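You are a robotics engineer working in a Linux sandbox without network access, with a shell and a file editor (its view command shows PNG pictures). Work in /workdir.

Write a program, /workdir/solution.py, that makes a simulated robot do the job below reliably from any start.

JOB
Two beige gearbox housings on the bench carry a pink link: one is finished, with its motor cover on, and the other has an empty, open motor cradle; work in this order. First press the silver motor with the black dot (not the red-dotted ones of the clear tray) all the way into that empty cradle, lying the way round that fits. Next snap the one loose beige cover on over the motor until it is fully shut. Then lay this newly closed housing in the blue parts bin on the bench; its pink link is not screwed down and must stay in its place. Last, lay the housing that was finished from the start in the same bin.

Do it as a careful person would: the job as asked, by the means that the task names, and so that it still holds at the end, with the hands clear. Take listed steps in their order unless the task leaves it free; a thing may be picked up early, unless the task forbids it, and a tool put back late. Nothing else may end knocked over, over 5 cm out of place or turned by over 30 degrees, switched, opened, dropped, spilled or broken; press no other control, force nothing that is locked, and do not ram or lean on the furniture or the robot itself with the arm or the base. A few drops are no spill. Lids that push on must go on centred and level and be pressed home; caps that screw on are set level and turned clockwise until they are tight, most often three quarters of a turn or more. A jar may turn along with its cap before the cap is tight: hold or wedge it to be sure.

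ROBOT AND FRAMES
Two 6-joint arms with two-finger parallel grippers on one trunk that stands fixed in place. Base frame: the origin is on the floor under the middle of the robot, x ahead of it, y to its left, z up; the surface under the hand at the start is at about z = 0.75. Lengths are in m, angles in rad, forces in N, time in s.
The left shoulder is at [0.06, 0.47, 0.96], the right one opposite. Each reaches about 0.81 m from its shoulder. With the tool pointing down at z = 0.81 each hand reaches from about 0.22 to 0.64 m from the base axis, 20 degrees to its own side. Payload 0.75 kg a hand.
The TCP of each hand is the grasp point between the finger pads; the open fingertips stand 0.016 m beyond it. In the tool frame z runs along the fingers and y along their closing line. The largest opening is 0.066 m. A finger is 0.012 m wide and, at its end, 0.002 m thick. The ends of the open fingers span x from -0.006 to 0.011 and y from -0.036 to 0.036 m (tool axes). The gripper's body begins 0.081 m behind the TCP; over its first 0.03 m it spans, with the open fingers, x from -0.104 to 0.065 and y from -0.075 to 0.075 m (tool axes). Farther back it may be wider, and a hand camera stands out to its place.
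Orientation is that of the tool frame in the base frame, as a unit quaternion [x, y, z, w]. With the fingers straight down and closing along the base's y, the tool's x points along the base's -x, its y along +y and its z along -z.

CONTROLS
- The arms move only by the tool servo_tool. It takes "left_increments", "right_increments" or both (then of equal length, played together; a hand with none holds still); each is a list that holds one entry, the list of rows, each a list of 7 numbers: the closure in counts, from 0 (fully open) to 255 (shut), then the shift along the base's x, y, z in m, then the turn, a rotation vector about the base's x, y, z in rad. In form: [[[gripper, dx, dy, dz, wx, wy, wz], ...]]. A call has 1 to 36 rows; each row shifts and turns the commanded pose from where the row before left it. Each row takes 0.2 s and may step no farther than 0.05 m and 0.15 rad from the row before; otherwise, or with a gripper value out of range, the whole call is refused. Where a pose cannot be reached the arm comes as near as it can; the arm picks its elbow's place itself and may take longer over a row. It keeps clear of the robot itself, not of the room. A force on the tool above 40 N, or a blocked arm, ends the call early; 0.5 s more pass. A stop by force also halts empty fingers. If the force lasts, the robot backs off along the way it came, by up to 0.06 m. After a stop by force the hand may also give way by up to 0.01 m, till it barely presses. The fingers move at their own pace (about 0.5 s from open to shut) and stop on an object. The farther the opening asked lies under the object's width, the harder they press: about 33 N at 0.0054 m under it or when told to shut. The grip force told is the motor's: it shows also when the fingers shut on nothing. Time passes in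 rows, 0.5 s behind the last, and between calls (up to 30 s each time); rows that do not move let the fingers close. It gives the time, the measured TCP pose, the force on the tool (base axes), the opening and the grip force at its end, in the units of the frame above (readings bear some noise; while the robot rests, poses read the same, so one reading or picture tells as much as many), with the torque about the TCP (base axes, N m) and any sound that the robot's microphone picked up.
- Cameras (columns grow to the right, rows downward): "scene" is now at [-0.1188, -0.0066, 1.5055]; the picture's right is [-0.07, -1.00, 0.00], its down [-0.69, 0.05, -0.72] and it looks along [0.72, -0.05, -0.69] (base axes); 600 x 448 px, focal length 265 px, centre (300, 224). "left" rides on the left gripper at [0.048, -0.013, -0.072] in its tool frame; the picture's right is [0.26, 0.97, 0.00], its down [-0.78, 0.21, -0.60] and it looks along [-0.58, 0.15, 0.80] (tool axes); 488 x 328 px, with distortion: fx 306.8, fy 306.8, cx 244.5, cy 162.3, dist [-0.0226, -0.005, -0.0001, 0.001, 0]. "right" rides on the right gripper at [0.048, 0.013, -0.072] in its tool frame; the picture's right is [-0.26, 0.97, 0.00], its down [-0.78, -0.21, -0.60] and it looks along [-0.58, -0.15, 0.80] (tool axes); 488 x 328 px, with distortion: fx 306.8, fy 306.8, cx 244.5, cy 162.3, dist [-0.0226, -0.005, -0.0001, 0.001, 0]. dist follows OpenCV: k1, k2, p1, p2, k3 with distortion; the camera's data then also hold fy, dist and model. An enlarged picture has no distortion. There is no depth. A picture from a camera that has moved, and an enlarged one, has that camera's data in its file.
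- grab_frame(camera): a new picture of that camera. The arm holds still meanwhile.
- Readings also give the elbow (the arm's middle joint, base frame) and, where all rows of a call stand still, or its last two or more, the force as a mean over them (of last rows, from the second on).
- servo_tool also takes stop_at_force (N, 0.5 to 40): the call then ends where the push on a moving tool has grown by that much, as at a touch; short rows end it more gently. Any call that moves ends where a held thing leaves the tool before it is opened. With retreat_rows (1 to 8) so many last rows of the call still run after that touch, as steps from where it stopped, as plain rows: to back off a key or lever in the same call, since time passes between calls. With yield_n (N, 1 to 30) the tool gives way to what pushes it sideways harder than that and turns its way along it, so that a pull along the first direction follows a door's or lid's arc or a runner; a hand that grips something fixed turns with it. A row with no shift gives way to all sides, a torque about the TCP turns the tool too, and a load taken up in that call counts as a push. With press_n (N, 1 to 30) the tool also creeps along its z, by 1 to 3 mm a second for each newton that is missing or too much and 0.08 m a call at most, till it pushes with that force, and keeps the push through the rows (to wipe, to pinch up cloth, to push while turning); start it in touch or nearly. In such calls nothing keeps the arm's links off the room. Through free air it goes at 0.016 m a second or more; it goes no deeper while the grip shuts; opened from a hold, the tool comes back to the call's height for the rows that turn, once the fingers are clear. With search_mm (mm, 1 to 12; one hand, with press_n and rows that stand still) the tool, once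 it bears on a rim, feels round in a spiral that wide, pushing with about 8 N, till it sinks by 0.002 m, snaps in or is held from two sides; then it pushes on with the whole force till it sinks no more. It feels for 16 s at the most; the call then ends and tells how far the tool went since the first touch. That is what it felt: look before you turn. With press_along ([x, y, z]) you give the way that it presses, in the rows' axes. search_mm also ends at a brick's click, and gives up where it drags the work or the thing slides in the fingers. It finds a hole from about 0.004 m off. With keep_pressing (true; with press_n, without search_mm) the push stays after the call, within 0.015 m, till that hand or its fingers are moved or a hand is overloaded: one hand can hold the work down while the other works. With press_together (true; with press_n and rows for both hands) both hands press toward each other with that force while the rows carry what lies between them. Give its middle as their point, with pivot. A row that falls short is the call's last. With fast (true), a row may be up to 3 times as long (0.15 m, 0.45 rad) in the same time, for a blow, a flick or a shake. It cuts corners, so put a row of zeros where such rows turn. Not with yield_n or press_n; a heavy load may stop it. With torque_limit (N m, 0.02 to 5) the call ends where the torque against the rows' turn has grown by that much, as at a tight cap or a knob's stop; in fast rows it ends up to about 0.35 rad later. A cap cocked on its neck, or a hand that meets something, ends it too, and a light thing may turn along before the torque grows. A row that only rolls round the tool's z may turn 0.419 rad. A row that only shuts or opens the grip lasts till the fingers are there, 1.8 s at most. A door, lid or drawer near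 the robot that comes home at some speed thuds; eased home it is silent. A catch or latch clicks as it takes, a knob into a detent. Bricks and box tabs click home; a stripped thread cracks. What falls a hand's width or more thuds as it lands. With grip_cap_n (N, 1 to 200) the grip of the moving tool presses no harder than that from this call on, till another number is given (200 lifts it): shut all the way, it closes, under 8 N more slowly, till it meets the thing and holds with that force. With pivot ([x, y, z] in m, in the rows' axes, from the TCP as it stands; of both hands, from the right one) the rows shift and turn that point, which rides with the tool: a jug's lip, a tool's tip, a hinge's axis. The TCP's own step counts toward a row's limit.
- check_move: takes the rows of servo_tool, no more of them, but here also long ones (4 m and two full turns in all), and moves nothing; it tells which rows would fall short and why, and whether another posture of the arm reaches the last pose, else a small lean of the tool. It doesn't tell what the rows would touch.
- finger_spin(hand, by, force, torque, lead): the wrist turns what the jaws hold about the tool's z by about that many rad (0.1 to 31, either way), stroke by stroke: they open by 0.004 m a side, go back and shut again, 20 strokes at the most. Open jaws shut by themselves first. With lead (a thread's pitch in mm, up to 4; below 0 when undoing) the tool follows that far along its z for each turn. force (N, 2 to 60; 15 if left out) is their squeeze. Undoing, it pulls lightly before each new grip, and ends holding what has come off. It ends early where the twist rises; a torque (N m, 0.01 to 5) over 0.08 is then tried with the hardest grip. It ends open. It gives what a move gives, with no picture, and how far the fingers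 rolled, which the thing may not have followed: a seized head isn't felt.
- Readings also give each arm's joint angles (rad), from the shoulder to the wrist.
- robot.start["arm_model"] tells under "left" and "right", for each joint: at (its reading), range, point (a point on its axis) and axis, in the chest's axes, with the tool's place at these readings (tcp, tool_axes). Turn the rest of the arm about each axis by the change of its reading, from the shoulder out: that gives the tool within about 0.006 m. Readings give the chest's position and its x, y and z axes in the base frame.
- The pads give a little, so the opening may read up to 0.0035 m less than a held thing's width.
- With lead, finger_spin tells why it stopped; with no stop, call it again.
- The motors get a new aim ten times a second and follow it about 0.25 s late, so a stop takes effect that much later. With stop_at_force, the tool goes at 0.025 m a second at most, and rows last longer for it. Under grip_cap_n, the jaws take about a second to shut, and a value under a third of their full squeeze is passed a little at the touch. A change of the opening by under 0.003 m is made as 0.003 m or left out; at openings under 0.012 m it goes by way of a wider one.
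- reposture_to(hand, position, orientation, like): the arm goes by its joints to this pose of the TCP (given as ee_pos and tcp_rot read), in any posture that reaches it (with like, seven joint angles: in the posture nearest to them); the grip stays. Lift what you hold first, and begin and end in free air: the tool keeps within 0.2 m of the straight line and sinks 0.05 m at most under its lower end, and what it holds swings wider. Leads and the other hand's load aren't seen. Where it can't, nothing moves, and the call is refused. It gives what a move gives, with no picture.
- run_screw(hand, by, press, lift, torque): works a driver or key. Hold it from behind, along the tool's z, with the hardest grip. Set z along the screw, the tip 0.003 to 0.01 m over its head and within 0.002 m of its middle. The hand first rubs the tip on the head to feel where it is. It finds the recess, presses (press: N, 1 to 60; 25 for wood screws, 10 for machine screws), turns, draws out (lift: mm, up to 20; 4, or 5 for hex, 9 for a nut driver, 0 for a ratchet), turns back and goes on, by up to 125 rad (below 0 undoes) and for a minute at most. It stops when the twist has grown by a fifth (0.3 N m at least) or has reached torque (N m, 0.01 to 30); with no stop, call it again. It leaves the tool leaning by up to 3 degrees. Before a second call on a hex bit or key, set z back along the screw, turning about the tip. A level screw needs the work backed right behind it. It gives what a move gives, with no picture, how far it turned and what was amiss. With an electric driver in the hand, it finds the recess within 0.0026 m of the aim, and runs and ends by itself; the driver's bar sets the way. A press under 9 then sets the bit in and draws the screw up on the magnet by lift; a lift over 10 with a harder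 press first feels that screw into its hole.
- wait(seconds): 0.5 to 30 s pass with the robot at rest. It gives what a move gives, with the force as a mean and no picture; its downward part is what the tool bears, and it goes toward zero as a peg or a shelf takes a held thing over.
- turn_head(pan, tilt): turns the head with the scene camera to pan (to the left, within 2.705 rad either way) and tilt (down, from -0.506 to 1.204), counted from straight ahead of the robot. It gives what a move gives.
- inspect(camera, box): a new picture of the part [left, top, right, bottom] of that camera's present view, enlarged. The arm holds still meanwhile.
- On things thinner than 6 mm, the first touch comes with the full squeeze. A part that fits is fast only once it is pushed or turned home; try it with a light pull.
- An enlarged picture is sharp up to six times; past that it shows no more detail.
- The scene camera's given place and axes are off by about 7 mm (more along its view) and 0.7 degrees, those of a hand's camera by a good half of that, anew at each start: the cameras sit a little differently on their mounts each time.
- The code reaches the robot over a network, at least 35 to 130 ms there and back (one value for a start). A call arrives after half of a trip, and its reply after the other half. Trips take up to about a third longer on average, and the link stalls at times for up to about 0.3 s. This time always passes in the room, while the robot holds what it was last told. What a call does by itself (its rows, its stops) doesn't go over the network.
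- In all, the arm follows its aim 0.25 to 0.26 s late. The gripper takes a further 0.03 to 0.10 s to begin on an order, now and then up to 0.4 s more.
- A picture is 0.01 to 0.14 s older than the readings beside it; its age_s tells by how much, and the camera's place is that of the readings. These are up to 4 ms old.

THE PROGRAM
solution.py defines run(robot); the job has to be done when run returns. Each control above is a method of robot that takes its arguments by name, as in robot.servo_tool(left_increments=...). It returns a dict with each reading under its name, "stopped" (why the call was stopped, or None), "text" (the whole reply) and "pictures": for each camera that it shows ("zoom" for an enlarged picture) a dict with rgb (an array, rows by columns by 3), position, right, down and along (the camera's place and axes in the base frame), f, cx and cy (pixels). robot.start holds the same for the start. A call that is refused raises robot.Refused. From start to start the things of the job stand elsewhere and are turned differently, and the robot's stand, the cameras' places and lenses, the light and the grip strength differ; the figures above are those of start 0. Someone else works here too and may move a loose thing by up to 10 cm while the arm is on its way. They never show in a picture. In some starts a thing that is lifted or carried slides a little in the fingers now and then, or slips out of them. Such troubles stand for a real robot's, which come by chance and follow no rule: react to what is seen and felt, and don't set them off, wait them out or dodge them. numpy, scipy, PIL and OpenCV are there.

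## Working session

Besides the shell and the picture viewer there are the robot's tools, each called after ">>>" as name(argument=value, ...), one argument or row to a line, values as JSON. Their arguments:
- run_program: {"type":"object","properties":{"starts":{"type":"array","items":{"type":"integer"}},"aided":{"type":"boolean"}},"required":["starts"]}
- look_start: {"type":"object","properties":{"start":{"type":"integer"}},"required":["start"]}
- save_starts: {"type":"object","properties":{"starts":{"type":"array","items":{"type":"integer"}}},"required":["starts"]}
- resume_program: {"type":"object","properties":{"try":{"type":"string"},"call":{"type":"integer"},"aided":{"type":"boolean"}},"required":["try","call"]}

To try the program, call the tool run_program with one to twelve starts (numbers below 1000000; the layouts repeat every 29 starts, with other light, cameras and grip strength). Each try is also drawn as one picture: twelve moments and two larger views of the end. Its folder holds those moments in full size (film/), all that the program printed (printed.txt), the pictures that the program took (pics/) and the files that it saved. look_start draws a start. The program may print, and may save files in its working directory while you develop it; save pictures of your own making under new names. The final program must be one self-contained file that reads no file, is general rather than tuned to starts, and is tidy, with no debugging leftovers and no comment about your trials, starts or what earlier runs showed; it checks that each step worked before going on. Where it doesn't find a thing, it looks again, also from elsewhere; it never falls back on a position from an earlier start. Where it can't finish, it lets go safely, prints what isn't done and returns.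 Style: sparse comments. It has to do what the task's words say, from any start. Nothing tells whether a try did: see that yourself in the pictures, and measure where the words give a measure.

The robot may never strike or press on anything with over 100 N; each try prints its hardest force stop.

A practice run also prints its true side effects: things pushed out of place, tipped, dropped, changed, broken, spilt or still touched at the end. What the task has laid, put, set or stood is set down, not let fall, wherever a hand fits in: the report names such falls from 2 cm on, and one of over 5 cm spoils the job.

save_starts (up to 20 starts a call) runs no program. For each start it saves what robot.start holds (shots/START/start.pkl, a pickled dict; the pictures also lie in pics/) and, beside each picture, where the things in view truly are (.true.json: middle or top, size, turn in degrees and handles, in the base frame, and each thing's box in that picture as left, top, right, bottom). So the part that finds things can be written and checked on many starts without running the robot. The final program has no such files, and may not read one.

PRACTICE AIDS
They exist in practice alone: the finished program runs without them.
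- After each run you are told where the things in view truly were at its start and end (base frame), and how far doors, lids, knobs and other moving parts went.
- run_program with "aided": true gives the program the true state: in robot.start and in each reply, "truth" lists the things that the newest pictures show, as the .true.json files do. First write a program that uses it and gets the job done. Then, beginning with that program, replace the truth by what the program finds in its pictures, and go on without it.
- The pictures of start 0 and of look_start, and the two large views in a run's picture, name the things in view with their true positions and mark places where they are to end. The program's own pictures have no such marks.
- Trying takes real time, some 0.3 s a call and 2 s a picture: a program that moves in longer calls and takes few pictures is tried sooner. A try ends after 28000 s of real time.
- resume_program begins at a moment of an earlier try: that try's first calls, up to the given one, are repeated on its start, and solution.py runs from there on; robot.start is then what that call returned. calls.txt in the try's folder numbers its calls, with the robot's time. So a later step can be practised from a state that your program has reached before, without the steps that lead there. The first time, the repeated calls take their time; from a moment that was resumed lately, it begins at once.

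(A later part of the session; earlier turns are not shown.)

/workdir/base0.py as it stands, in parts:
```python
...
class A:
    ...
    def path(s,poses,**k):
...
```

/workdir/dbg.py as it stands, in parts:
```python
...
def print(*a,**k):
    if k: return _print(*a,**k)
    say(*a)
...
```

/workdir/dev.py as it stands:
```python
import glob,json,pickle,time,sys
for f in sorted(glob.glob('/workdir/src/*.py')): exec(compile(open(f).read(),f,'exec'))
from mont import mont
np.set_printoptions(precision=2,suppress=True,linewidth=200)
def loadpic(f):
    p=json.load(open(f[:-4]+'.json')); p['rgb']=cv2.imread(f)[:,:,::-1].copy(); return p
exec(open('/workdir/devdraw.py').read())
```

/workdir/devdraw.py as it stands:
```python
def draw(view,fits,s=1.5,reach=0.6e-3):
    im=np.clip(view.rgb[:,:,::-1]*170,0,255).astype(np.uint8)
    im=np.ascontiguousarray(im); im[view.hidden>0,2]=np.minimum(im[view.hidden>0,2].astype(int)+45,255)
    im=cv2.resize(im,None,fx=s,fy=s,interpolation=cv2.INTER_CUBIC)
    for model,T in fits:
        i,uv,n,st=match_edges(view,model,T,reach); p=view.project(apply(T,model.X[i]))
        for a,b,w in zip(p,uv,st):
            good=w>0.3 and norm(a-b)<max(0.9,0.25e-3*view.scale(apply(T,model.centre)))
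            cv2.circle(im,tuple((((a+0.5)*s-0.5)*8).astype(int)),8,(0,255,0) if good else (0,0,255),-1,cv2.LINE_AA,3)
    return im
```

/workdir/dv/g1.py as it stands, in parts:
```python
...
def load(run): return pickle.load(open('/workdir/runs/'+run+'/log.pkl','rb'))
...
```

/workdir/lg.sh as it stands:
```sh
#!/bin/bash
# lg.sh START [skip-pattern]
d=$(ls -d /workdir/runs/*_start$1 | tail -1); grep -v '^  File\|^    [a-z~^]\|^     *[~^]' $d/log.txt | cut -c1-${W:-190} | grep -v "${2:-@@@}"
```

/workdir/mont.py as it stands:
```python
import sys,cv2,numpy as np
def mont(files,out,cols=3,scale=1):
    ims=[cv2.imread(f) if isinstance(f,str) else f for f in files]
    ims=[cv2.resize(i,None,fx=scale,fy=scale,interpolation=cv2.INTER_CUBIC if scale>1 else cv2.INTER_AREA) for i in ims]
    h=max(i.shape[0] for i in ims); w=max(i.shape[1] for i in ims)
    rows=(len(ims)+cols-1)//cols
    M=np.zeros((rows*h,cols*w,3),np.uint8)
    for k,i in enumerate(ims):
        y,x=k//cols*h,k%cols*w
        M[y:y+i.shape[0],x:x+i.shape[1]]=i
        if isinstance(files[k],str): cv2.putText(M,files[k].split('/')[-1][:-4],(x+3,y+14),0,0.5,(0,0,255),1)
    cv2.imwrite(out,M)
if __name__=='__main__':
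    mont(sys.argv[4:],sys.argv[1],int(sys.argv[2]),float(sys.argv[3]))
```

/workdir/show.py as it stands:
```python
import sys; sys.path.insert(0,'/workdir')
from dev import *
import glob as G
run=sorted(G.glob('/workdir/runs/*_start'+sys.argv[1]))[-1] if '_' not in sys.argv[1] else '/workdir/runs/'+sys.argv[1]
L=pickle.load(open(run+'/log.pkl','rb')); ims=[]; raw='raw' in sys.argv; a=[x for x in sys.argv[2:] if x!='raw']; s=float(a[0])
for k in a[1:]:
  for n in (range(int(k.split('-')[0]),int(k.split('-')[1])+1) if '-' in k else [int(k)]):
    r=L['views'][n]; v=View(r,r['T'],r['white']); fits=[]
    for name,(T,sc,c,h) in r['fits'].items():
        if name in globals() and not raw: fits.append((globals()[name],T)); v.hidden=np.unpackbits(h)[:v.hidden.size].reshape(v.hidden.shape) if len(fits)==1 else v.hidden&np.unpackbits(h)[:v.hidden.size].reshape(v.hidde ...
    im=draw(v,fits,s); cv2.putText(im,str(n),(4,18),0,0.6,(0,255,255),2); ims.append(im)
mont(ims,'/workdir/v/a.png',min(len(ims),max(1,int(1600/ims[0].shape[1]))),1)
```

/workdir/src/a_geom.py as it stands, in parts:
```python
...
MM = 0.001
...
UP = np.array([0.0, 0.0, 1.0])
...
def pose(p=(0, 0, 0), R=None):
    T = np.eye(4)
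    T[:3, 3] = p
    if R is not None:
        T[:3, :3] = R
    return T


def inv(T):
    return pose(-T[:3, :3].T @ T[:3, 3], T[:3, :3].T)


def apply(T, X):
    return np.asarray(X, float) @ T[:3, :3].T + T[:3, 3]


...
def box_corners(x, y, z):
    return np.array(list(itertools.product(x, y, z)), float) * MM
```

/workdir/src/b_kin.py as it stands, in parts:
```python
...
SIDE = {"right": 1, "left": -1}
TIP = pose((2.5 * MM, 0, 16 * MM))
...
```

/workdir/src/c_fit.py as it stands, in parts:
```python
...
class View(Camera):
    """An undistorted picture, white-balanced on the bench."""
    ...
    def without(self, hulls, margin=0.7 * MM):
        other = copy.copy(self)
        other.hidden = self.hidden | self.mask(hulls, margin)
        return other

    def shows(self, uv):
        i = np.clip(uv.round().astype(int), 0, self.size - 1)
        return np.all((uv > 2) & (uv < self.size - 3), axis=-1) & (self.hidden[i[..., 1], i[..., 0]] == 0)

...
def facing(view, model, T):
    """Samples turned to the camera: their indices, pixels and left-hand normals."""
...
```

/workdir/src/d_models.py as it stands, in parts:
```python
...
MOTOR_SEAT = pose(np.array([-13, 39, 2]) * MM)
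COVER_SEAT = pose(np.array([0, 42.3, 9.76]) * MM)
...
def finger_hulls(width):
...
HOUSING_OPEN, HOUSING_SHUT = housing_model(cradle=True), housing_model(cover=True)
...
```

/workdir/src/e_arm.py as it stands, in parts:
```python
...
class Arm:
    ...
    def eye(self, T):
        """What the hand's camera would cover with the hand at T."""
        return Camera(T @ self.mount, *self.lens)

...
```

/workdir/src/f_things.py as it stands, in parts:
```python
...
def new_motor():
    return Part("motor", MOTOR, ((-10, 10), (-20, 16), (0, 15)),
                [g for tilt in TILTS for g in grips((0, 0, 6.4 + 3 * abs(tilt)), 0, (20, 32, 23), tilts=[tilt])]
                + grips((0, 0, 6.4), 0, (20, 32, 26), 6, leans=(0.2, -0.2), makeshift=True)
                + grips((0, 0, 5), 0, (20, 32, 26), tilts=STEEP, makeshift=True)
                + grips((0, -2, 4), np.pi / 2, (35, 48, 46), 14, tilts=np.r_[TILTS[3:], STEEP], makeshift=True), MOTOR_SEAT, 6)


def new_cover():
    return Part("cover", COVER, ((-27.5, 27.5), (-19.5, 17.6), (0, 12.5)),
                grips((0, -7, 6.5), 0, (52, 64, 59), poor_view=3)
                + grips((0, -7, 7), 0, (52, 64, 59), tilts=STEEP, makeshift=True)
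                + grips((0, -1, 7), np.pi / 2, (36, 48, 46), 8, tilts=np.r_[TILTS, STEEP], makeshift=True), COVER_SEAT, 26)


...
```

>>> run_program(
  starts=[74,75,76,77,78,80],
)

```text
start 74: the program ran to its end; ended at 490 s after 312 calls; force stops 0; side effects: none; picture: runs/038_start74/film.png
truly, at the start (base frame, m): black-dotted motor middle [0.268, 0.008, 0.757], turned -152.0 degrees; motor cradle of the housing with a loose link top [0.316, -0.126, 0.752], turned 27.0 degrees; housing with a loose link middle [0.346, -0.151, 0.761], turned 27.0 degrees; pin bin top [0.533, 0.079, 0.754], turned -105.0 degrees; closed motor housing middle [0.277, 0.187, 0.761], turned -155.0 degrees; crank link middle [0.351, -0.13, 0.767], turned 27.0 degrees; motor cover middle [0.297, 0.15, 0.767], turned -155.0 degrees; motor cover middle [0.37, 0.1, 0.756], turned 90.0 degrees; reject dish middle [0.49, -0.165, 0.762], turned 90.0 degrees; bare housing middle [0.511, 0.246, 0.761], turned 81.0 degrees; pin bin middle [0.533, 0.079, 0.787], turned -105.0 degrees; marker pen middle [0.56, -0.17, 0.759], turned 102.0 degrees; screw tray middle [0.565, 0.375, 0.758], turned 93.0 degrees; parts scale middle [0.545, -0.37, 0.759], turned 90.0 degrees; toy motor middle [0.675, -0.144, 0.772], turned 91.0 degrees; toy motor middle [0.675, -0.119, 0.772], turned 92.0 degrees
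truly, at the end (base frame, m): motor cradle of the housing with a loose link top [0.503, 0.052, 0.756], turned 164.0 degrees; housing with a loose link middle [0.498, 0.09, 0.765], turned 164.0 degrees; pin bin top [0.532, 0.078, 0.754], turned -106.0 degrees; closed motor housing middle [0.565, 0.072, 0.765], turned 165.0 degrees; bare housing middle [0.509, 0.497, 0.761], turned 94.0 degrees; bare housing middle [0.514, 0.565, 0.761], turned 87.0 degrees; parts scale middle [0.545, -0.37, 0.759], turned 90.0 degrees; washer-head screw middle [0.534, 0.377, 0.756], turned 148.0 degrees; ink pad middle [0.525, -0.625, 0.758], turned 90.0 degrees; rubber stamp middle [0.6, -0.52, 0.789], turned -180.0 degrees; screw tray middle [0.565, 0.375, 0.758], turned 93.0 degrees; bare housing middle [0.511, 0.246, 0.761], turned 81.0 degrees; reject dish middle [0.49, -0.165, 0.762], turned 90.0 degrees; parts scale tare button middle [0.631, -0.315, 0.769], slid to -0.0 (shut 0.0, open 0.002); screwdriver power supply middle [0.53, 0.79, 0.78], turned 90.0 degrees; marker pen middle [0.56, -0.17, 0.759], turned 102.0 degrees
truly, parts that move: parts scale tare button slides from 0 (shut) to 2 (open) mm: -0 at the start, -0 to -0 on the way, -0 at the end

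start 75: the program ran to its end; ended at 525 s after 342 calls; force stops 0; side effects: none; picture: runs/038_start75/film.png
truly, at the start (base frame, m): black-dotted motor middle [0.361, 0.115, 0.757], turned -140.0 degrees; motor cradle of the housing with a loose link top [0.361, -0.206, 0.752], turned -121.0 degrees; housing with a loose link middle [0.323, -0.201, 0.761], turned -121.0 degrees; pin bin top [0.57, -0.01, 0.754], turned 90.0 degrees; closed motor housing middle [0.36, 0.301, 0.761], turned 151.0 degrees; crank link middle [0.33, -0.221, 0.767], turned -121.0 degrees; motor cover middle [0.42, 0.1, 0.756], turned 90.0 degrees; reject dish middle [0.54, -0.165, 0.762], turned 90.0 degrees; pin bin middle [0.57, -0.01, 0.787], turned 90.0 degrees; marker pen middle [0.61, -0.17, 0.759], turned 102.0 degrees; motor cover middle [0.343, 0.264, 0.767], turned 151.0 degrees; toy motor middle [0.357, 0.262, 0.759], turned 151.0 degrees; crank link middle [0.34, 0.294, 0.767], turned 151.0 degrees; parts scale middle [0.595, -0.37, 0.759], turned 90.0 degrees; toy motor middle [0.725, -0.119, 0.772], turned 92.0 degrees; toy motor middle [0.725, -0.144, 0.772], turned 91.0 degrees
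truly, at the end (base frame, m): black-dotted motor middle [0.547, -0.044, 0.763], turned -180.0 degrees; motor cradle of the housing with a loose link top [0.547, -0.044, 0.756], turned -180.0 degrees; housing with a loose link middle [0.531, -0.008, 0.765], turned -180.0 degrees; pin bin top [0.568, -0.006, 0.754], turned 90.0 degrees; closed motor housing middle [0.602, -0.001, 0.765], turned 180.0 degrees; bare housing middle [0.559, 0.497, 0.761], turned 94.0 degrees; bare housing middle [0.564, 0.565, 0.761], turned 87.0 degrees; parts scale middle [0.595, -0.37, 0.759], turned 90.0 degrees; screw tray middle [0.615, 0.375, 0.758], turned 93.0 degrees; ink pad middle [0.575, -0.625, 0.758], turned 90.0 degrees; bare housing middle [0.561, 0.246, 0.761], turned 81.0 degrees; rubber stamp middle [0.65, -0.52, 0.789], turned -180.0 degrees; reject dish middle [0.54, -0.165, 0.762], turned 90.0 degrees
truly, parts that move: parts scale tare button slides from 0 (shut) to 2 (open) mm: -0 at the start, -0 to -0 on the way, -0 at the end

start 76: the program ran to its end; ended at 568 s after 397 calls; force stops 0; side effects: none; picture: runs/038_start76/film.png
truly, at the start (base frame, m): black-dotted motor middle [0.341, 0.013, 0.757], turned 52.0 degrees; motor cradle of the housing with a loose link top [0.329, -0.159, 0.752], turned -65.0 degrees; housing with a loose link middle [0.303, -0.189, 0.761], turned -65.0 degrees; pin bin top [0.57, -0.06, 0.754], turned 90.0 degrees; closed motor housing middle [0.322, 0.256, 0.761], turned 3.0 degrees; motor cover middle [0.42, 0.05, 0.756], turned 90.0 degrees; washer-head screw middle [0.325, 0.272, 0.766], turned 3.0 degrees; crank link middle [0.335, 0.273, 0.767], turned 3.0 degrees; motor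 cover middle [0.317, 0.297, 0.767], turned 3.0 degrees; toy motor middle [0.305, 0.291, 0.759], turned 3.0 degrees; crank link middle [0.324, -0.194, 0.767], turned -65.0 degrees; bare housing middle [0.561, 0.196, 0.761], turned 81.0 degrees; pin bin middle [0.57, -0.06, 0.787], turned 90.0 degrees; reject dish middle [0.54, -0.215, 0.762], turned 90.0 degrees; screw tray middle [0.615, 0.325, 0.758], turned 93.0 degrees; marker pen middle [0.61, -0.22, 0.759], turned 102.0 degrees
truly, at the end (base frame, m): black-dotted motor middle [0.549, -0.098, 0.763], turned -179.0 degrees; motor cradle of the housing with a loose link top [0.549, -0.098, 0.756], turned -180.0 degrees; housing with a loose link middle [0.533, -0.062, 0.765], turned -180.0 degrees; pin bin top [0.57, -0.059, 0.754], turned 90.0 degrees; closed motor housing middle [0.607, -0.061, 0.765], turned -178.0 degrees; bare housing middle [0.559, 0.447, 0.761], turned 94.0 degrees; bare housing middle [0.564, 0.515, 0.761], turned 87.0 degrees; parts scale middle [0.595, -0.42, 0.759], turned 90.0 degrees; screw tray middle [0.615, 0.325, 0.758], turned 93.0 degrees; reject dish middle [0.54, -0.215, 0.762], turned 90.0 degrees; rubber stamp middle [0.65, -0.57, 0.789], turned -180.0 degrees; ink pad middle [0.575, -0.675, 0.758], turned 90.0 degrees; bare housing middle [0.561, 0.196, 0.761], turned 81.0 degrees; screwdriver power supply middle [0.58, 0.74, 0.78], turned 90.0 degrees; marker pen middle [0.61, -0.22, 0.759], turned 102.0 degrees
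truly, parts that move: parts scale tare button slides from 0 (shut) to 2 (open) mm: -0 at the start, -0 to -0 on the way, -0 at the end

start 77: the program ran to its end; ended at 647 s after 455 calls; force stops 0; side effects: none; picture: runs/038_start77/film.png
truly, at the start (base frame, m): black-dotted motor middle [0.383, -0.065, 0.757], turned -10.0 degrees; motor cradle of the housing with a loose link top [0.254, -0.139, 0.752], turned 100.0 degrees; housing with a loose link middle [0.287, -0.118, 0.761], turned 100.0 degrees; pin bin top [0.517, -0.006, 0.754], turned 86.0 degrees; closed motor housing middle [0.257, 0.264, 0.761], turned 160.0 degrees; reject dish middle [0.49, -0.215, 0.762], turned 90.0 degrees; motor cover middle [0.246, 0.224, 0.767], turned 160.0 degrees; toy motor middle [0.26, 0.225, 0.759], turned 160.0 degrees; marker pen middle [0.56, -0.22, 0.759], turned 102.0 degrees; washer-head screw middle [0.249, 0.251, 0.766], turned 160.0 degrees; crank link middle [0.239, 0.253, 0.767], turned 160.0 degrees; motor cover middle [0.37, 0.05, 0.756], turned 90.0 degrees; pin bin middle [0.517, -0.006, 0.787], turned 86.0 degrees; parts scale middle [0.545, -0.42, 0.759], turned 90.0 degrees; toy motor middle [0.675, -0.194, 0.772], turned 91.0 degrees; toy motor middle [0.675, -0.169, 0.772], turned 92.0 degrees
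truly, at the end (base frame, m): black-dotted motor middle [0.483, -0.045, 0.763], turned 170.0 degrees; motor cradle of the housing with a loose link top [0.483, -0.045, 0.756], turned 170.0 degrees; housing with a loose link middle [0.473, -0.007, 0.765], turned 170.0 degrees; pin bin top [0.509, -0.01, 0.754], turned 80.0 degrees; closed motor housing middle [0.544, -0.018, 0.765], turned 170.0 degrees; bare housing middle [0.509, 0.447, 0.761], turned 94.0 degrees; bare housing middle [0.514, 0.515, 0.761], turned 87.0 degrees; parts scale middle [0.545, -0.42, 0.759], turned 90.0 degrees; rubber stamp middle [0.6, -0.57, 0.789], turned -180.0 degrees; screw tray middle [0.565, 0.325, 0.758], turned 93.0 degrees; reject dish middle [0.49, -0.215, 0.762], turned 90.0 degrees; ink pad middle [0.525, -0.675, 0.758], turned 90.0 degrees; parts scale tare button middle [0.631, -0.365, 0.769], slid to -0.0 (shut 0.0, open 0.002); screwdriver power supply middle [0.53, 0.74, 0.78], turned 90.0 degrees; marker pen middle [0.56, -0.22, 0.759], turned 102.0 degrees; bare housing middle [0.511, 0.196, 0.761], turned 81.0 degrees
truly, parts that move: parts scale tare button slides from 0 (shut) to 2 (open) mm: -0 at the start, -0 to -0 on the way, -0 at the end

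start 78: the program ran to its end; ended at 499 s after 318 calls; force stops 0; side effects: none; picture: runs/038_start78/film.png
truly, at the start (base frame, m): black-dotted motor middle [0.408, 0.042, 0.757], turned 116.0 degrees; motor cradle of the housing with a loose link top [0.25, -0.002, 0.752], turned 30.0 degrees; housing with a loose link middle [0.282, -0.025, 0.761], turned 30.0 degrees; pin bin top [0.57, -0.01, 0.754], turned 90.0 degrees; closed motor housing middle [0.329, 0.171, 0.761], turned 175.0 degrees; motor cover middle [0.328, 0.13, 0.767], turned 175.0 degrees; washer-head screw middle [0.325, 0.156, 0.766], turned 175.0 degrees; crank link middle [0.314, 0.156, 0.767], turned 175.0 degrees; toy motor middle [0.342, 0.134, 0.759], turned 175.0 degrees; motor cover middle [0.42, 0.1, 0.756], turned 90.0 degrees; reject dish middle [0.54, -0.165, 0.762], turned 90.0 degrees; pin bin middle [0.57, -0.01, 0.787], turned 90.0 degrees; marker pen middle [0.61, -0.17, 0.759], turned 102.0 degrees; bare housing middle [0.561, 0.246, 0.761], turned 81.0 degrees
truly, at the end (base frame, m): black-dotted motor middle [0.548, -0.047, 0.763], turned 179.0 degrees; motor cradle of the housing with a loose link top [0.548, -0.047, 0.756], turned 179.0 degrees; housing with a loose link middle [0.533, -0.01, 0.765], turned 179.0 degrees; pin bin top [0.569, -0.008, 0.754], turned 90.0 degrees; closed motor housing middle [0.599, -0.005, 0.765], turned 180.0 degrees; bare housing middle [0.559, 0.497, 0.761], turned 94.0 degrees; bare housing middle [0.564, 0.565, 0.761], turned 87.0 degrees; parts scale middle [0.595, -0.37, 0.759], turned 90.0 degrees; screw tray middle [0.615, 0.375, 0.758], turned 93.0 degrees; ink pad middle [0.575, -0.625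, 0.758], turned 90.0 degrees; rubber stamp middle [0.65, -0.52, 0.789], turned -180.0 degrees; bare housing middle [0.561, 0.246, 0.761], turned 81.0 degrees; reject dish middle [0.54, -0.165, 0.762], turned 90.0 degrees; screwdriver power supply middle [0.58, 0.79, 0.78], turned 90.0 degrees; marker pen middle [0.61, -0.17, 0.759], turned 102.0 degrees
truly, parts that move: parts scale tare button slides from 0 (shut) to 2 (open) mm: -0 at the start, -0 to -0 on the way, -0 at the end

start 80: the program ran to its end; ended at 618 s after 430 calls; force stops 0; side effects: none; picture: runs/038_start80/film.png
truly, at the start (base frame, m): black-dotted motor middle [0.32, 0.082, 0.757], turned -92.0 degrees; motor cradle of the housing with a loose link top [0.257, -0.185, 0.752], turned -169.0 degrees; housing with a loose link middle [0.235, -0.152, 0.761], turned -169.0 degrees; pin bin top [0.52, -0.06, 0.754], turned 90.0 degrees; closed motor housing middle [0.335, 0.187, 0.761], turned -100.0 degrees; washer-head screw middle [0.349, 0.181, 0.766], turned -100.0 degrees; crank link middle [0.348, 0.171, 0.767], turned -100.0 degrees; motor cover middle [0.376, 0.182, 0.767], turned -100.0 degrees; toy motor middle [0.373, 0.196, 0.759], turned -100.0 degrees; motor cover middle [0.37, 0.05, 0.756], turned 90.0 degrees; bare housing middle [0.511, 0.196, 0.761], turned 81.0 degrees; pin bin middle [0.52, -0.06, 0.787], turned 90.0 degrees; reject dish middle [0.49, -0.215, 0.762], turned 90.0 degrees; screw tray middle [0.565, 0.325, 0.758], turned 93.0 degrees; bare housing middle [0.509, 0.447, 0.761], turned 94.0 degrees
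truly, at the end (base frame, m): black-dotted motor middle [0.498, -0.101, 0.763], turned 180.0 degrees; motor cradle of the housing with a loose link top [0.498, -0.101, 0.756], turned 180.0 degrees; housing with a loose link middle [0.483, -0.065, 0.765], turned 180.0 degrees; pin bin top [0.52, -0.062, 0.754], turned 90.0 degrees; closed motor housing middle [0.556, -0.063, 0.765], turned 180.0 degrees; bare housing middle [0.509, 0.447, 0.761], turned 94.0 degrees; bare housing middle [0.514, 0.515, 0.761], turned 87.0 degrees; parts scale middle [0.545, -0.42, 0.759], turned 90.0 degrees; screw tray middle [0.565, 0.325, 0.758], turned 93.0 degrees; rubber stamp middle [0.6, -0.57, 0.789], turned -180.0 degrees; ink pad middle [0.525, -0.675, 0.758], turned 90.0 degrees; reject dish middle [0.49, -0.215, 0.762], turned 90.0 degrees; bare housing middle [0.511, 0.196, 0.761], turned 81.0 degrees; screwdriver power supply middle [0.53, 0.74, 0.78], turned 90.0 degrees; marker pen middle [0.56, -0.22, 0.759], turned 102.0 degrees; grease tin middle [0.68, 0.52, 0.76], turned 90.0 degrees
truly, parts that move: parts scale tare button slides from 0 (shut) to 2 (open) mm: -0 at the start, -0 to -0 on the way, -0 at the end
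```

```bash
cd /workdir && python3 sm.py 74 75 76 77 78 80
```

```text
== 74 490 s: 97:T-mot 
  104 seat_motor TROUBLE the motor sits too deep in the fingers v23 MOTOR 0.86/183 HOUSING_OPEN 0.94/108 rel(0.0228 755.2) Lr 155:T-mot g(0.9 0.5 5.9 y-0.6) tips(14.2 23.8 764.6) rel(0.0228 764.6) ex-m(-0. 0.1 0.6 p0.3 0.98/249) <snap> ex-m(0.1 0.2 -0.6 p0.2 0.97/265) 223:T-cov Ll 273:T-cov ex-c(0.3 -0.6 -0.6 p0.4 0.99/67) <snap> ex-c(0.1 0. -0.7 p0.3 1.00/65) 325:T-blu slide 357:T-hou Lr 399:T-hou Ll 442:T-fin Ll 477:T-blu slide
== 75 524 s: 112:T-mot rel(0.0227 757.5) Ll 163:T-mot g(1. 0.8 5.3 y-0.4) tips(13.2 24.0 763.9) rel(0.0227 765.4) ex-m(0.1 0.1 0.7 p0.2 0.94/215) <snap> ex-m(0.1 0.1 -0.1 p0.6 0.93/258) 236:T-cov Ll 292:T-cov ex-c(0.1 -0.7 -0.6 p0. 0.99/83) <snap> ex-c(-0.1 -0.2 -0.6 p-0.2 0.98/84) 380:T-blu slide 410:T-hou Lr 468:T-fin Ll 507:T-blu slide
== 76 567 s: 102:T-mot g(1.1 0.6 5.5 y-0.5) tips(10.3 22.9 763.9) rel(0.0228 766.0) ex-m(2.8 1.7 5.3 p13.8 0.97/217) out rel(0.0228 759.2) Lr 201:T-mot g(0.6 0.3 7.9 y-0.9) out g(1.4 0.5 7.5 y-1.2) out g(1.4 0.5 6.4 y-1.) tips(13.9 23.6 764.3) rel(0.0228 764.9) ex-m(-0. 0. 0.9 p0.3 0.96/206) <snap> ex-m(-0. 0.2 -0.5 p0.4 0.96/235) 309:T-cov Ll 347:T-cov ex-c(0.2 -0.4 -1. p-1.1 0.96/54) <snap> ex-c(0.2 0. -1. p-1.1 0.93/54) 411:T-blu slide 436:T-hou Lr 499:T-fin Ll 551:T-blu slide
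== 77 647 s: 93:T-mot Lr 125:T-mot g(-1.7 0.6 7.6 y-0.3) out g(1.6 0.5 7.8 y-1.8) out 
  190 sight TROUBLE FRESH is not where it was v41 MOTOR 0.83/210 HOUSING_OPEN 0.32/173 out rel(0.0226 756.6) Lr 238:T-hou Lr 277:T-mot g(-1.9 0.3 6.8 y-0.5) tips(15.4 26.1 766.3) rel(0.0226 766.5) ex-m(0.1 0.4 0.6 p0.3 0.93/307) <snap> ex-m(0.1 -0.1 -1.1 p-0.3 0.92/323) 356:T-cov Ll 405:T-cov ex-c(0.2 -0.4 -0.3 p1. 0.99/68) <snap> ex-c(-0.1 0.1 -0.6 p0.7 1.00/88) 466:T-hou Lr 503:T-blu slide 534:T-hou Lr 590:T-fin Ll 631:T-blu slide
== 78 499 s: 
  84 sight TROUBLE the motor is not where it was v21 MOTOR 0.28/280 118:T-mot g(0.3 0.4 7. y-0.5) tips(14.2 23.9 765.6) rel(0.0227 765.8) ex-m(0.1 -0. 0.3 p-0.3 0.95/290) <snap> ex-m(-0.1 -0.3 -1.3 p-0.5 0.91/322) 191:T-cov ex-c(0.1 -0.6 -0.8 p0.2 1.00/94) <snap> ex-c(-0.1 0.2 -0.9 p0.6 1.00/83) 284:T-hou Lr 341:T-blu slide 370:T-hou Lr 419:T-fin Ll 481:T-blu slide
== 80 618 s: 93:T-mot rel(0.0227 758.7) Ll 132:T-mot g(-1.3 -0. 7.9 y1.) out g(-0.5 -0.4 6.2 y0.4) tips(13.6 25.4 764.1) rel(0.0227 764.0) ex-m(-0.1 0.2 0.6 p0.1 0.95/227) <snap> ex-m(0.1 0.2 -0.7 p0. 0.95/249) 225:T-cov Ll 264:T-cov 
  288 sight TROUBLE FRESH is not where it was v49 COVER 0.83/273 HOUSING_OPEN 0.84/22 out Lr 332:T-cov 
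  335 sight TROUBLE FRESH is not where it was v60 COVER 0.73/278 HOUSING_OPEN 1.00/28 Lr 376:T-cov ex-c(-0. -0.9 -0.7 p0. 1.00/55) <snap> ex-c(-0. -0.1 -0.7 p-0.1 0.97/67) 441:T-blu slide 467:T-hou Lr 514:T-fin Ll 559:T-fin Ll 606:T-blu slide
```

View /workdir/v/a.png

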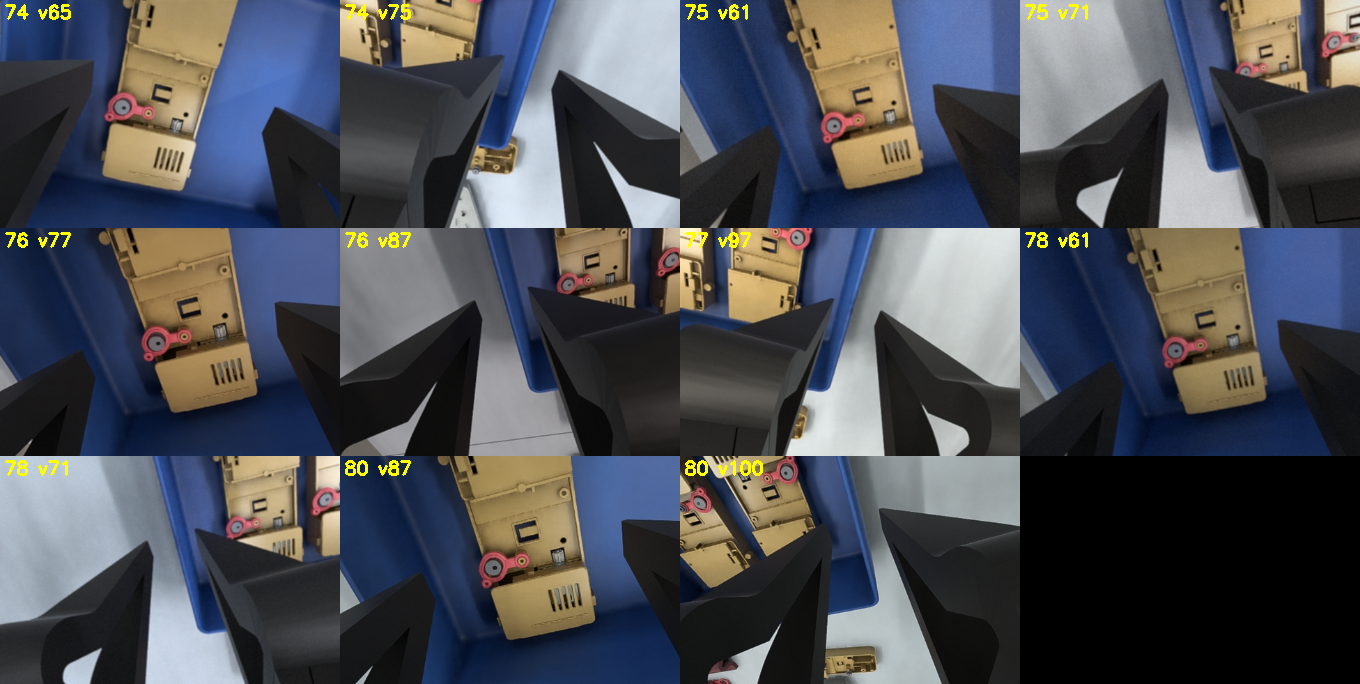

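```bash
cd /workdir && f(){ W=230 ./lg.sh $1 'identify\|true_up\|sight .*housing  (\|line_up' | awk -v a=$2 -v b=$3 '$1>a && $1<b' | sed 's/  */ /g; s/HOUSING_OPEN/H/; s/ t0.0//; s/v[0-9]* MOTOR [0-9./]* H/H/' | cut -c1-130; }; f 76 85 140; echo; f 77 160 195; echo; f 80 240 345 | grep -v sight; echo; f 74 85 105; python3 show.py 77 0.8 39-41; cp v/a.png v/b.png;  python3 show.py 80 0.8 47-49 60; python3 -c "
from dev import *
a=cv2.imread('v/a.png'); b=cv2.imread('v/b.png'); b=np.pad(b,((0,0),(0,a.shape[1]-b.shape[1]),(0,0)))
cv2.imwrite('v/a.png',np.vstack([b,a]))"
```

```text
 86.0 sight right motor (343.8 19.6 748.0 | 52.7 t0.3) v20 MOTOR 0.92/280 
 102.1 take motor width 0.0188 hold (0.2 0.5 5.9 | 92.2 t6.9) 
 107.5 feel [-2.26 -1.18 3.06] [-3.8 -1.87 1.01] v21 MOTOR 0.55/191 tips 0.40/177 
 107.5 gauge [-1.1 3.8 57.4] [12.7 2.6 -0.9] H(308.7 -182.9 750.6 | -63.7) v21 MOTOR 0.55/191 tips 0.40/177 H 0.99/120 
 107.5 feel [-2.23 -0.86 2.16] [-2.43 -3.17 2.04] v22 MOTOR 0.56/198 tips 0.61/197 
 107.5 gauge [-1.4 3.1 58. ] [11.4 3.9 -1.8] H(308.7 -182.9 750.6 | -63.7) v22 MOTOR 0.56/198 tips 0.61/197 H 0.98/118 
 113.5 feel [-1.75 -0.27 0.79] [-0.4 -4.93 2.43] v23 MOTOR 0.61/193 tips 0.65/193 
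 113.5 gauge [-2.3 5.2 16.1] [7.4 2. 0.5] H(308.6 -182.7 750.2 | -63.8) v23 MOTOR 0.61/193 tips 0.65/193 H 0.81/103 
 122.1 feel [-1.21 0.26 -0.31] [ 0.87 -6.96 2.48] v24 MOTOR 0.70/192 tips 0.70/191 
 122.1 gauge [-2.5 4.9 15.9] [7.8 2.1 0.6] H(308.6 -183.1 750.1 | -63.8) v24 MOTOR 0.70/192 tips 0.70/191 H 0.85/105 
 125.9 feel [-0.62 0.24 -0.37] [ 0.52 -10.69 1.7 ] v25 MOTOR 0.74/192 
 125.9 gauge [-2.3 5.7 14.4] [9.3 3.8 1.4] H(308.6 -182.6 750.1 | -63.9) H 0.82/104 
 127.6 feel [ 0.2 0.35 -0.58] [ 0.52 -15.38 0.65] v26 MOTOR 0.93/193 
 127.6 gauge [-3.7 5.5 15.2] [9.1 4.6 1.9] H(308.5 -183.0 750.0 | -63.7) H 0.90/92 
 134.1 feel [ 0.36 0.41 -0.67] [ 0.54 -16.15 0.48] v27 MOTOR 0.93/197 
 134.1 gauge [-1.5 4.7 13.6] [8.8 0.7 1. ] H(308.4 -182.8 749.9 | -63.7) H 0.86/97 

 163.9 feel [0.13 0.31 0.88] [-0.16 -0.28 0.24] v34 MOTOR 0.81/206 
 163.9 gauge [ 1.4 -4.3 9.1] [-8.5 1.3 -0.8] H(262.7 -127.2 750.3 | 99.2) H 0.68/202 
 169.6 feel [0.03 0.05 0.28] [-1.43 0.19 0.17] v35 MOTOR 0.84/205 
 169.6 gauge [1.6 0.5 7.8] [-3.5 1.4 -1.8] H(252.5 -130.4 749.9 | 100.0) H 0.70/169 
 171.4 draw_out True v36 H 0.64/188 
 171.4 feel [-0.01 -0.01 0.19] [-1.82 0.23 0.15] v37 MOTOR 0.85/211 
 171.4 gauge [ 2.1 0.6 15.9] [-3.2 1.5 -2.2] H(252.5 -130.7 749.8 | 100.3) H 0.64/179 
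 176.7 feel [0.02 0.06 0.36] [-1.64 0.17 0.17] v38 MOTOR 0.86/205 
 176.7 gauge [ 2.4 -6.3 14.7] [-9.3 0.2 0.2] H(252.3 -130.6 750.0 | 100.4) H 0.63/217 
 179.8 feel [ 0.02 -0.06 0.17] [-2.03 0.04 0.29] v39 MOTOR 0.88/210 
 179.8 gauge [ 3.3 -5.5 14.6] [-8.8 0.3 0. ] H(252.6 -130.8 750.1 | 100.4) H 0.61/217 
 185.4 feel [0.05 0.04 0.41] [-1.79 0.09 0.13] v40 MOTOR 0.84/205 
 185.4 gauge [ 0.3 -3.6 9.1] [-8.5 1. 0.2] H(252.5 -130.6 750.0 | 100.4) H 0.56/202 
 190.9 feel [-0.07 -0.04 0.2 ] [-2.27 0.68 0.11] v41 MOTOR 0.83/210 
 190.9 sight TROUBLE the housing with the loose link is not where it was H 0.32/173
 190.9 gauge TROUBLE the housing with the loose link is not where it was H 0.32/173
 190.9 seat_motor TROUBLE the housing with the loose link is not where it was H 0.32/173
 190.9 the housing with the loose link is not where it was
 192.8 draw_out True v42 H 0.49/210 

 264.3 take cover width 0.0513 hold (-0.2 -6.6 5.9 | -78.1 t0.2) 
 270.0 feel [ 0. 0.8 -1.18] [ 0.09 -0.35 -0.06] v47 COVER 0.76/274 
 270.0 gauge [-0.7 -1.5 55.1] [-0.2 0.7 -0.2] H(249.3 -166.1 750.3 | -173.1) v47 COVER 0.76/274 H 0.89/43 
 270.0 feel [ 0.01 0.84 -1.23] [ 0.12 -0.52 -0.11] v48 COVER 0.77/273 
 270.0 gauge [-0.8 -2.5 55.1] [-0.2 0.8 0. ] H(249.4 -167.0 750.3 | -173.2) v48 COVER 0.77/273 H 0.93/42 
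 288.0 feel [ 0.02 0.66 -0.94] [-0.18 -0.14 0.05] v49 COVER 0.83/273 
 288.0 gauge TROUBLE the housing with the loose link is not where it was v49 COVER 0.83/273 H 0.84/22
 288.0 snap_cover TROUBLE the housing with the loose link is not where it was v49 COVER 0.83/273 H 0.84/22
 288.0 the housing with the loose link is not where it was
 289.8 draw_out True v50 H 1.00/26 
 301.5 let_go 0.0593 z 755.0 
 302.8 lay right (292.7 -4.5 750.0 | -150.5) 
 311.2 recover DONE cpu 3.6
 311.2 route cover right cost 1.1 tilt 0 mk 0 w52 -> (256.3 -207.1 759.8 | -172.9) last=True 
 332.3 take cover width 0.0513 hold (0.0 -6.9 7.5 | 127.1 t0.1) 
 335.7 feel [-0. 0.88 1.9 ] [ 3.12 -0.41 0.19] v60 COVER 0.73/278 
 335.7 gauge TROUBLE the housing with the loose link is not where it was v60 COVER 0.73/278 H 1.00/28
 335.7 snap_cover TROUBLE the housing with the loose link is not where it was v60 COVER 0.73/278 H 1.00/28
 335.7 the housing with the loose link is not where it was

 87.3 sight right motor (272.3 -1.2 749.9 | -152.6 t0.3) v21 MOTOR 0.92/259 
 88.7 sight right motor (272.4 -1.5 749.8 | -152.4 t0.6) v22 MOTOR 0.92/280 
 97.0 take motor width 0.0187 hold (0.3 0.5 5.6 | 90.1 t6.7) 
 104.3 feel [-0.05 0.63 -2.31] [ 1.63 -0.29 -0.12] v23 MOTOR 0.86/183 
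 104.3 gauge [ 1.2 1.7 63. ] [ 7.8 0.7 -0.1] H(346.5 -158.8 750.3 | 26.8) H 0.94/108 
 104.3 seat_motor TROUBLE the motor sits too deep in the fingers H 0.94/108
 104.3 the motor sits too deep in the fingers
```

View /workdir/v/a.png

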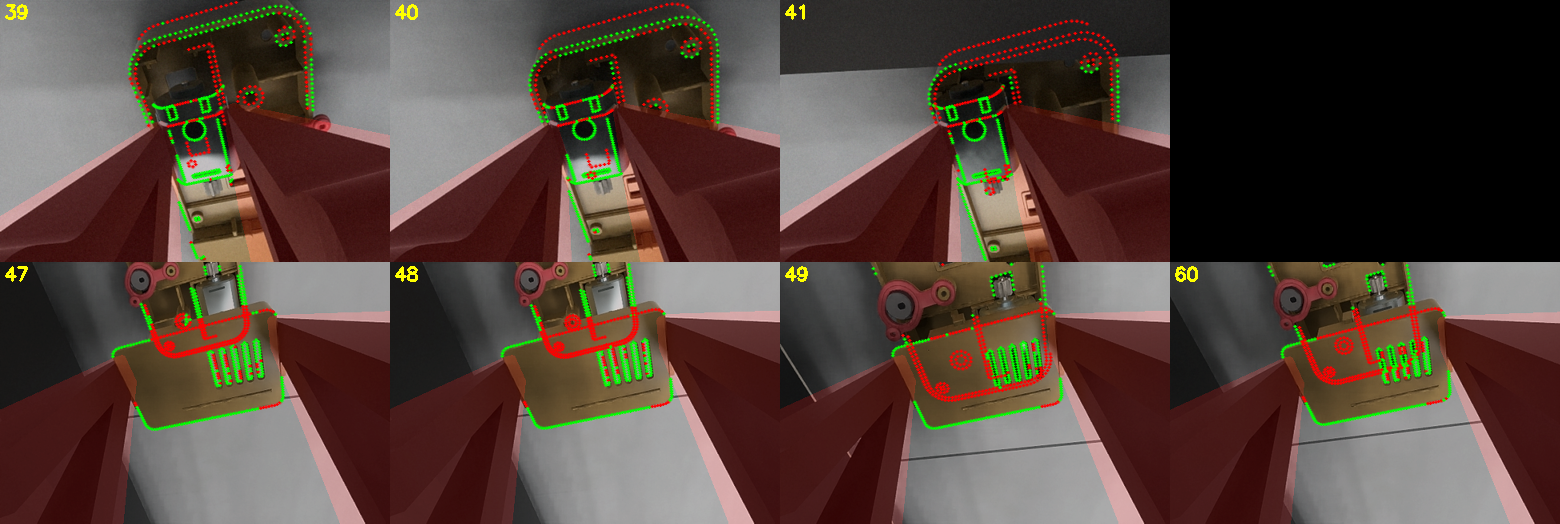

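```bash
cd /workdir && cat > dv/vis.py <<'E'
import sys; sys.path.insert(0,'/workdir')
from dev import *
st=pickle.load(open('/workdir/shots/0/start.pkl','rb'))
for n in SIDE:
    p=st['pictures'][n]; v0=View(p); rep=pose(st[n+'_ee_pos'],Rotation.from_quat(st[n+'_tcp_rot']).as_matrix())@TIP; mount=inv(rep)@v0.T
    for part,seat,model,hs in ((new_cover(),COVER_SEAT,HOUSING_OPEN,(7,52)),(new_motor(),MOTOR_SEAT,HOUSING_OPEN,(6,15,60))):
      for flip in (0,1):
        row=[]
        gs=[g for g in part.grips if not g.makeshift and (g.G[1,0]>0)==(flip==0)]
        for g in sorted(gs,key=lambda g:g.G[2,0]):
            c=[]
            for h in hs:
                P=seat@pose(UP*h*MM); H=P@g.G; v=View(p,H@mount,v0.white)
                v=v.without([apply(H,X) for X in finger_hulls(g.width)]+[apply(P,box_corners(*part.bounds))])
                i,uv,_=facing(v,model,np.eye(4)); c.append(int(v.shows(uv).sum()))
            row.append('%+.0f:%s'%(np.degrees(np.arcsin(g.G[2,0])),'/'.join(map(str,c))))
        print(n[0],part.name,'cam+y' if flip==0 else 'cam-y',' '.join(row))
E
python3 dv/vis.py
```

```text
r cover cam+y -25:182/73 -20:165/115 -14:173/113 -7:197/133 +0:197/173 +7:195/164 +14:178/117 +20:137/144 +25:136/169
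r cover cam-y -25:62/195 -20:58/207 -14:57/135 -7:56/105 +0:58/73 +7:62/80 +14:69/83 +20:75/87 +25:75/77
r motor cam+y -25:195/227/139 -20:202/231/154 -14:201/234/158 -7:216/237/157 +0:218/242/211 +7:215/229/250 +14:176/201/214 +20:174/179/193 +25:164/165/157
r motor cam-y -25:105/128/170 -20:100/119/149 -14:93/113/142 -7:88/103/116 +0:88/97/123 +7:87/97/127 +14:91/99/126 +20:105/98/109 +25:114/98/81
l cover cam+y -25:183/76 -20:164/113 -14:170/121 -7:197/141 +0:200/170 +7:194/161 +14:178/117 +20:137/144 +25:137/169
l cover cam-y -25:57/196 -20:56/212 -14:55/143 -7:54/126 +0:56/87 +7:60/81 +14:69/83 +20:74/90 +25:75/82
l motor cam+y -25:173/235/170 -20:183/231/172 -14:195/223/197 -7:208/218/228 +0:212/211/261 +7:208/215/242 +14:148/167/191 +20:142/152/143 +25:142/140/115
l motor cam-y -25:84/136/141 -20:74/125/147 -14:68/109/160 -7:67/92/172 +0:65/85/174 +7:67/81/150 +14:67/81/137 +20:79/75/117 +25:83/77/94
```

```bash
cd /workdir && python3 - <<'E'
from dev import *
L=pickle.load(open('runs/038_start80/log.pkl','rb'))
for n in (47,49,60,68,69,70,71):
    r=L['views'][n]; z=r['f']/306.8; print(n,round(z,2),'top',round(162.3-r['cy']/z),{k:(round(v[1],2),v[2]) for k,v in r['fits'].items()})
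E
```

```text
47 1.09 top -4 {'COVER': (np.float64(0.76), 274), 'HOUSING_OPEN': (np.float64(0.89), 43)}
49 1.09 top -4 {'COVER': (np.float64(0.83), 273), 'HOUSING_OPEN': (np.float64(0.84), 22)}
60 1.11 top -4 {'COVER': (np.float64(0.73), 278), 'HOUSING_OPEN': (np.float64(1.0), 28)}
68 1.09 top -4 {'COVER': (np.float64(0.74), 276), 'HOUSING_OPEN': (np.float64(0.91), 31)}
69 1.13 top -3 {'COVER': (np.float64(0.75), 276), 'HOUSING_OPEN': (np.float64(0.89), 31)}
70 1.13 top -3 {'COVER': (np.float64(0.81), 276), 'HOUSING_OPEN': (np.float64(1.0), 30)}
71 1.28 top -3 {'HOUSING_BASE': (np.float64(1.0), 55), 'COVER': (np.float64(0.95), 313)}
```

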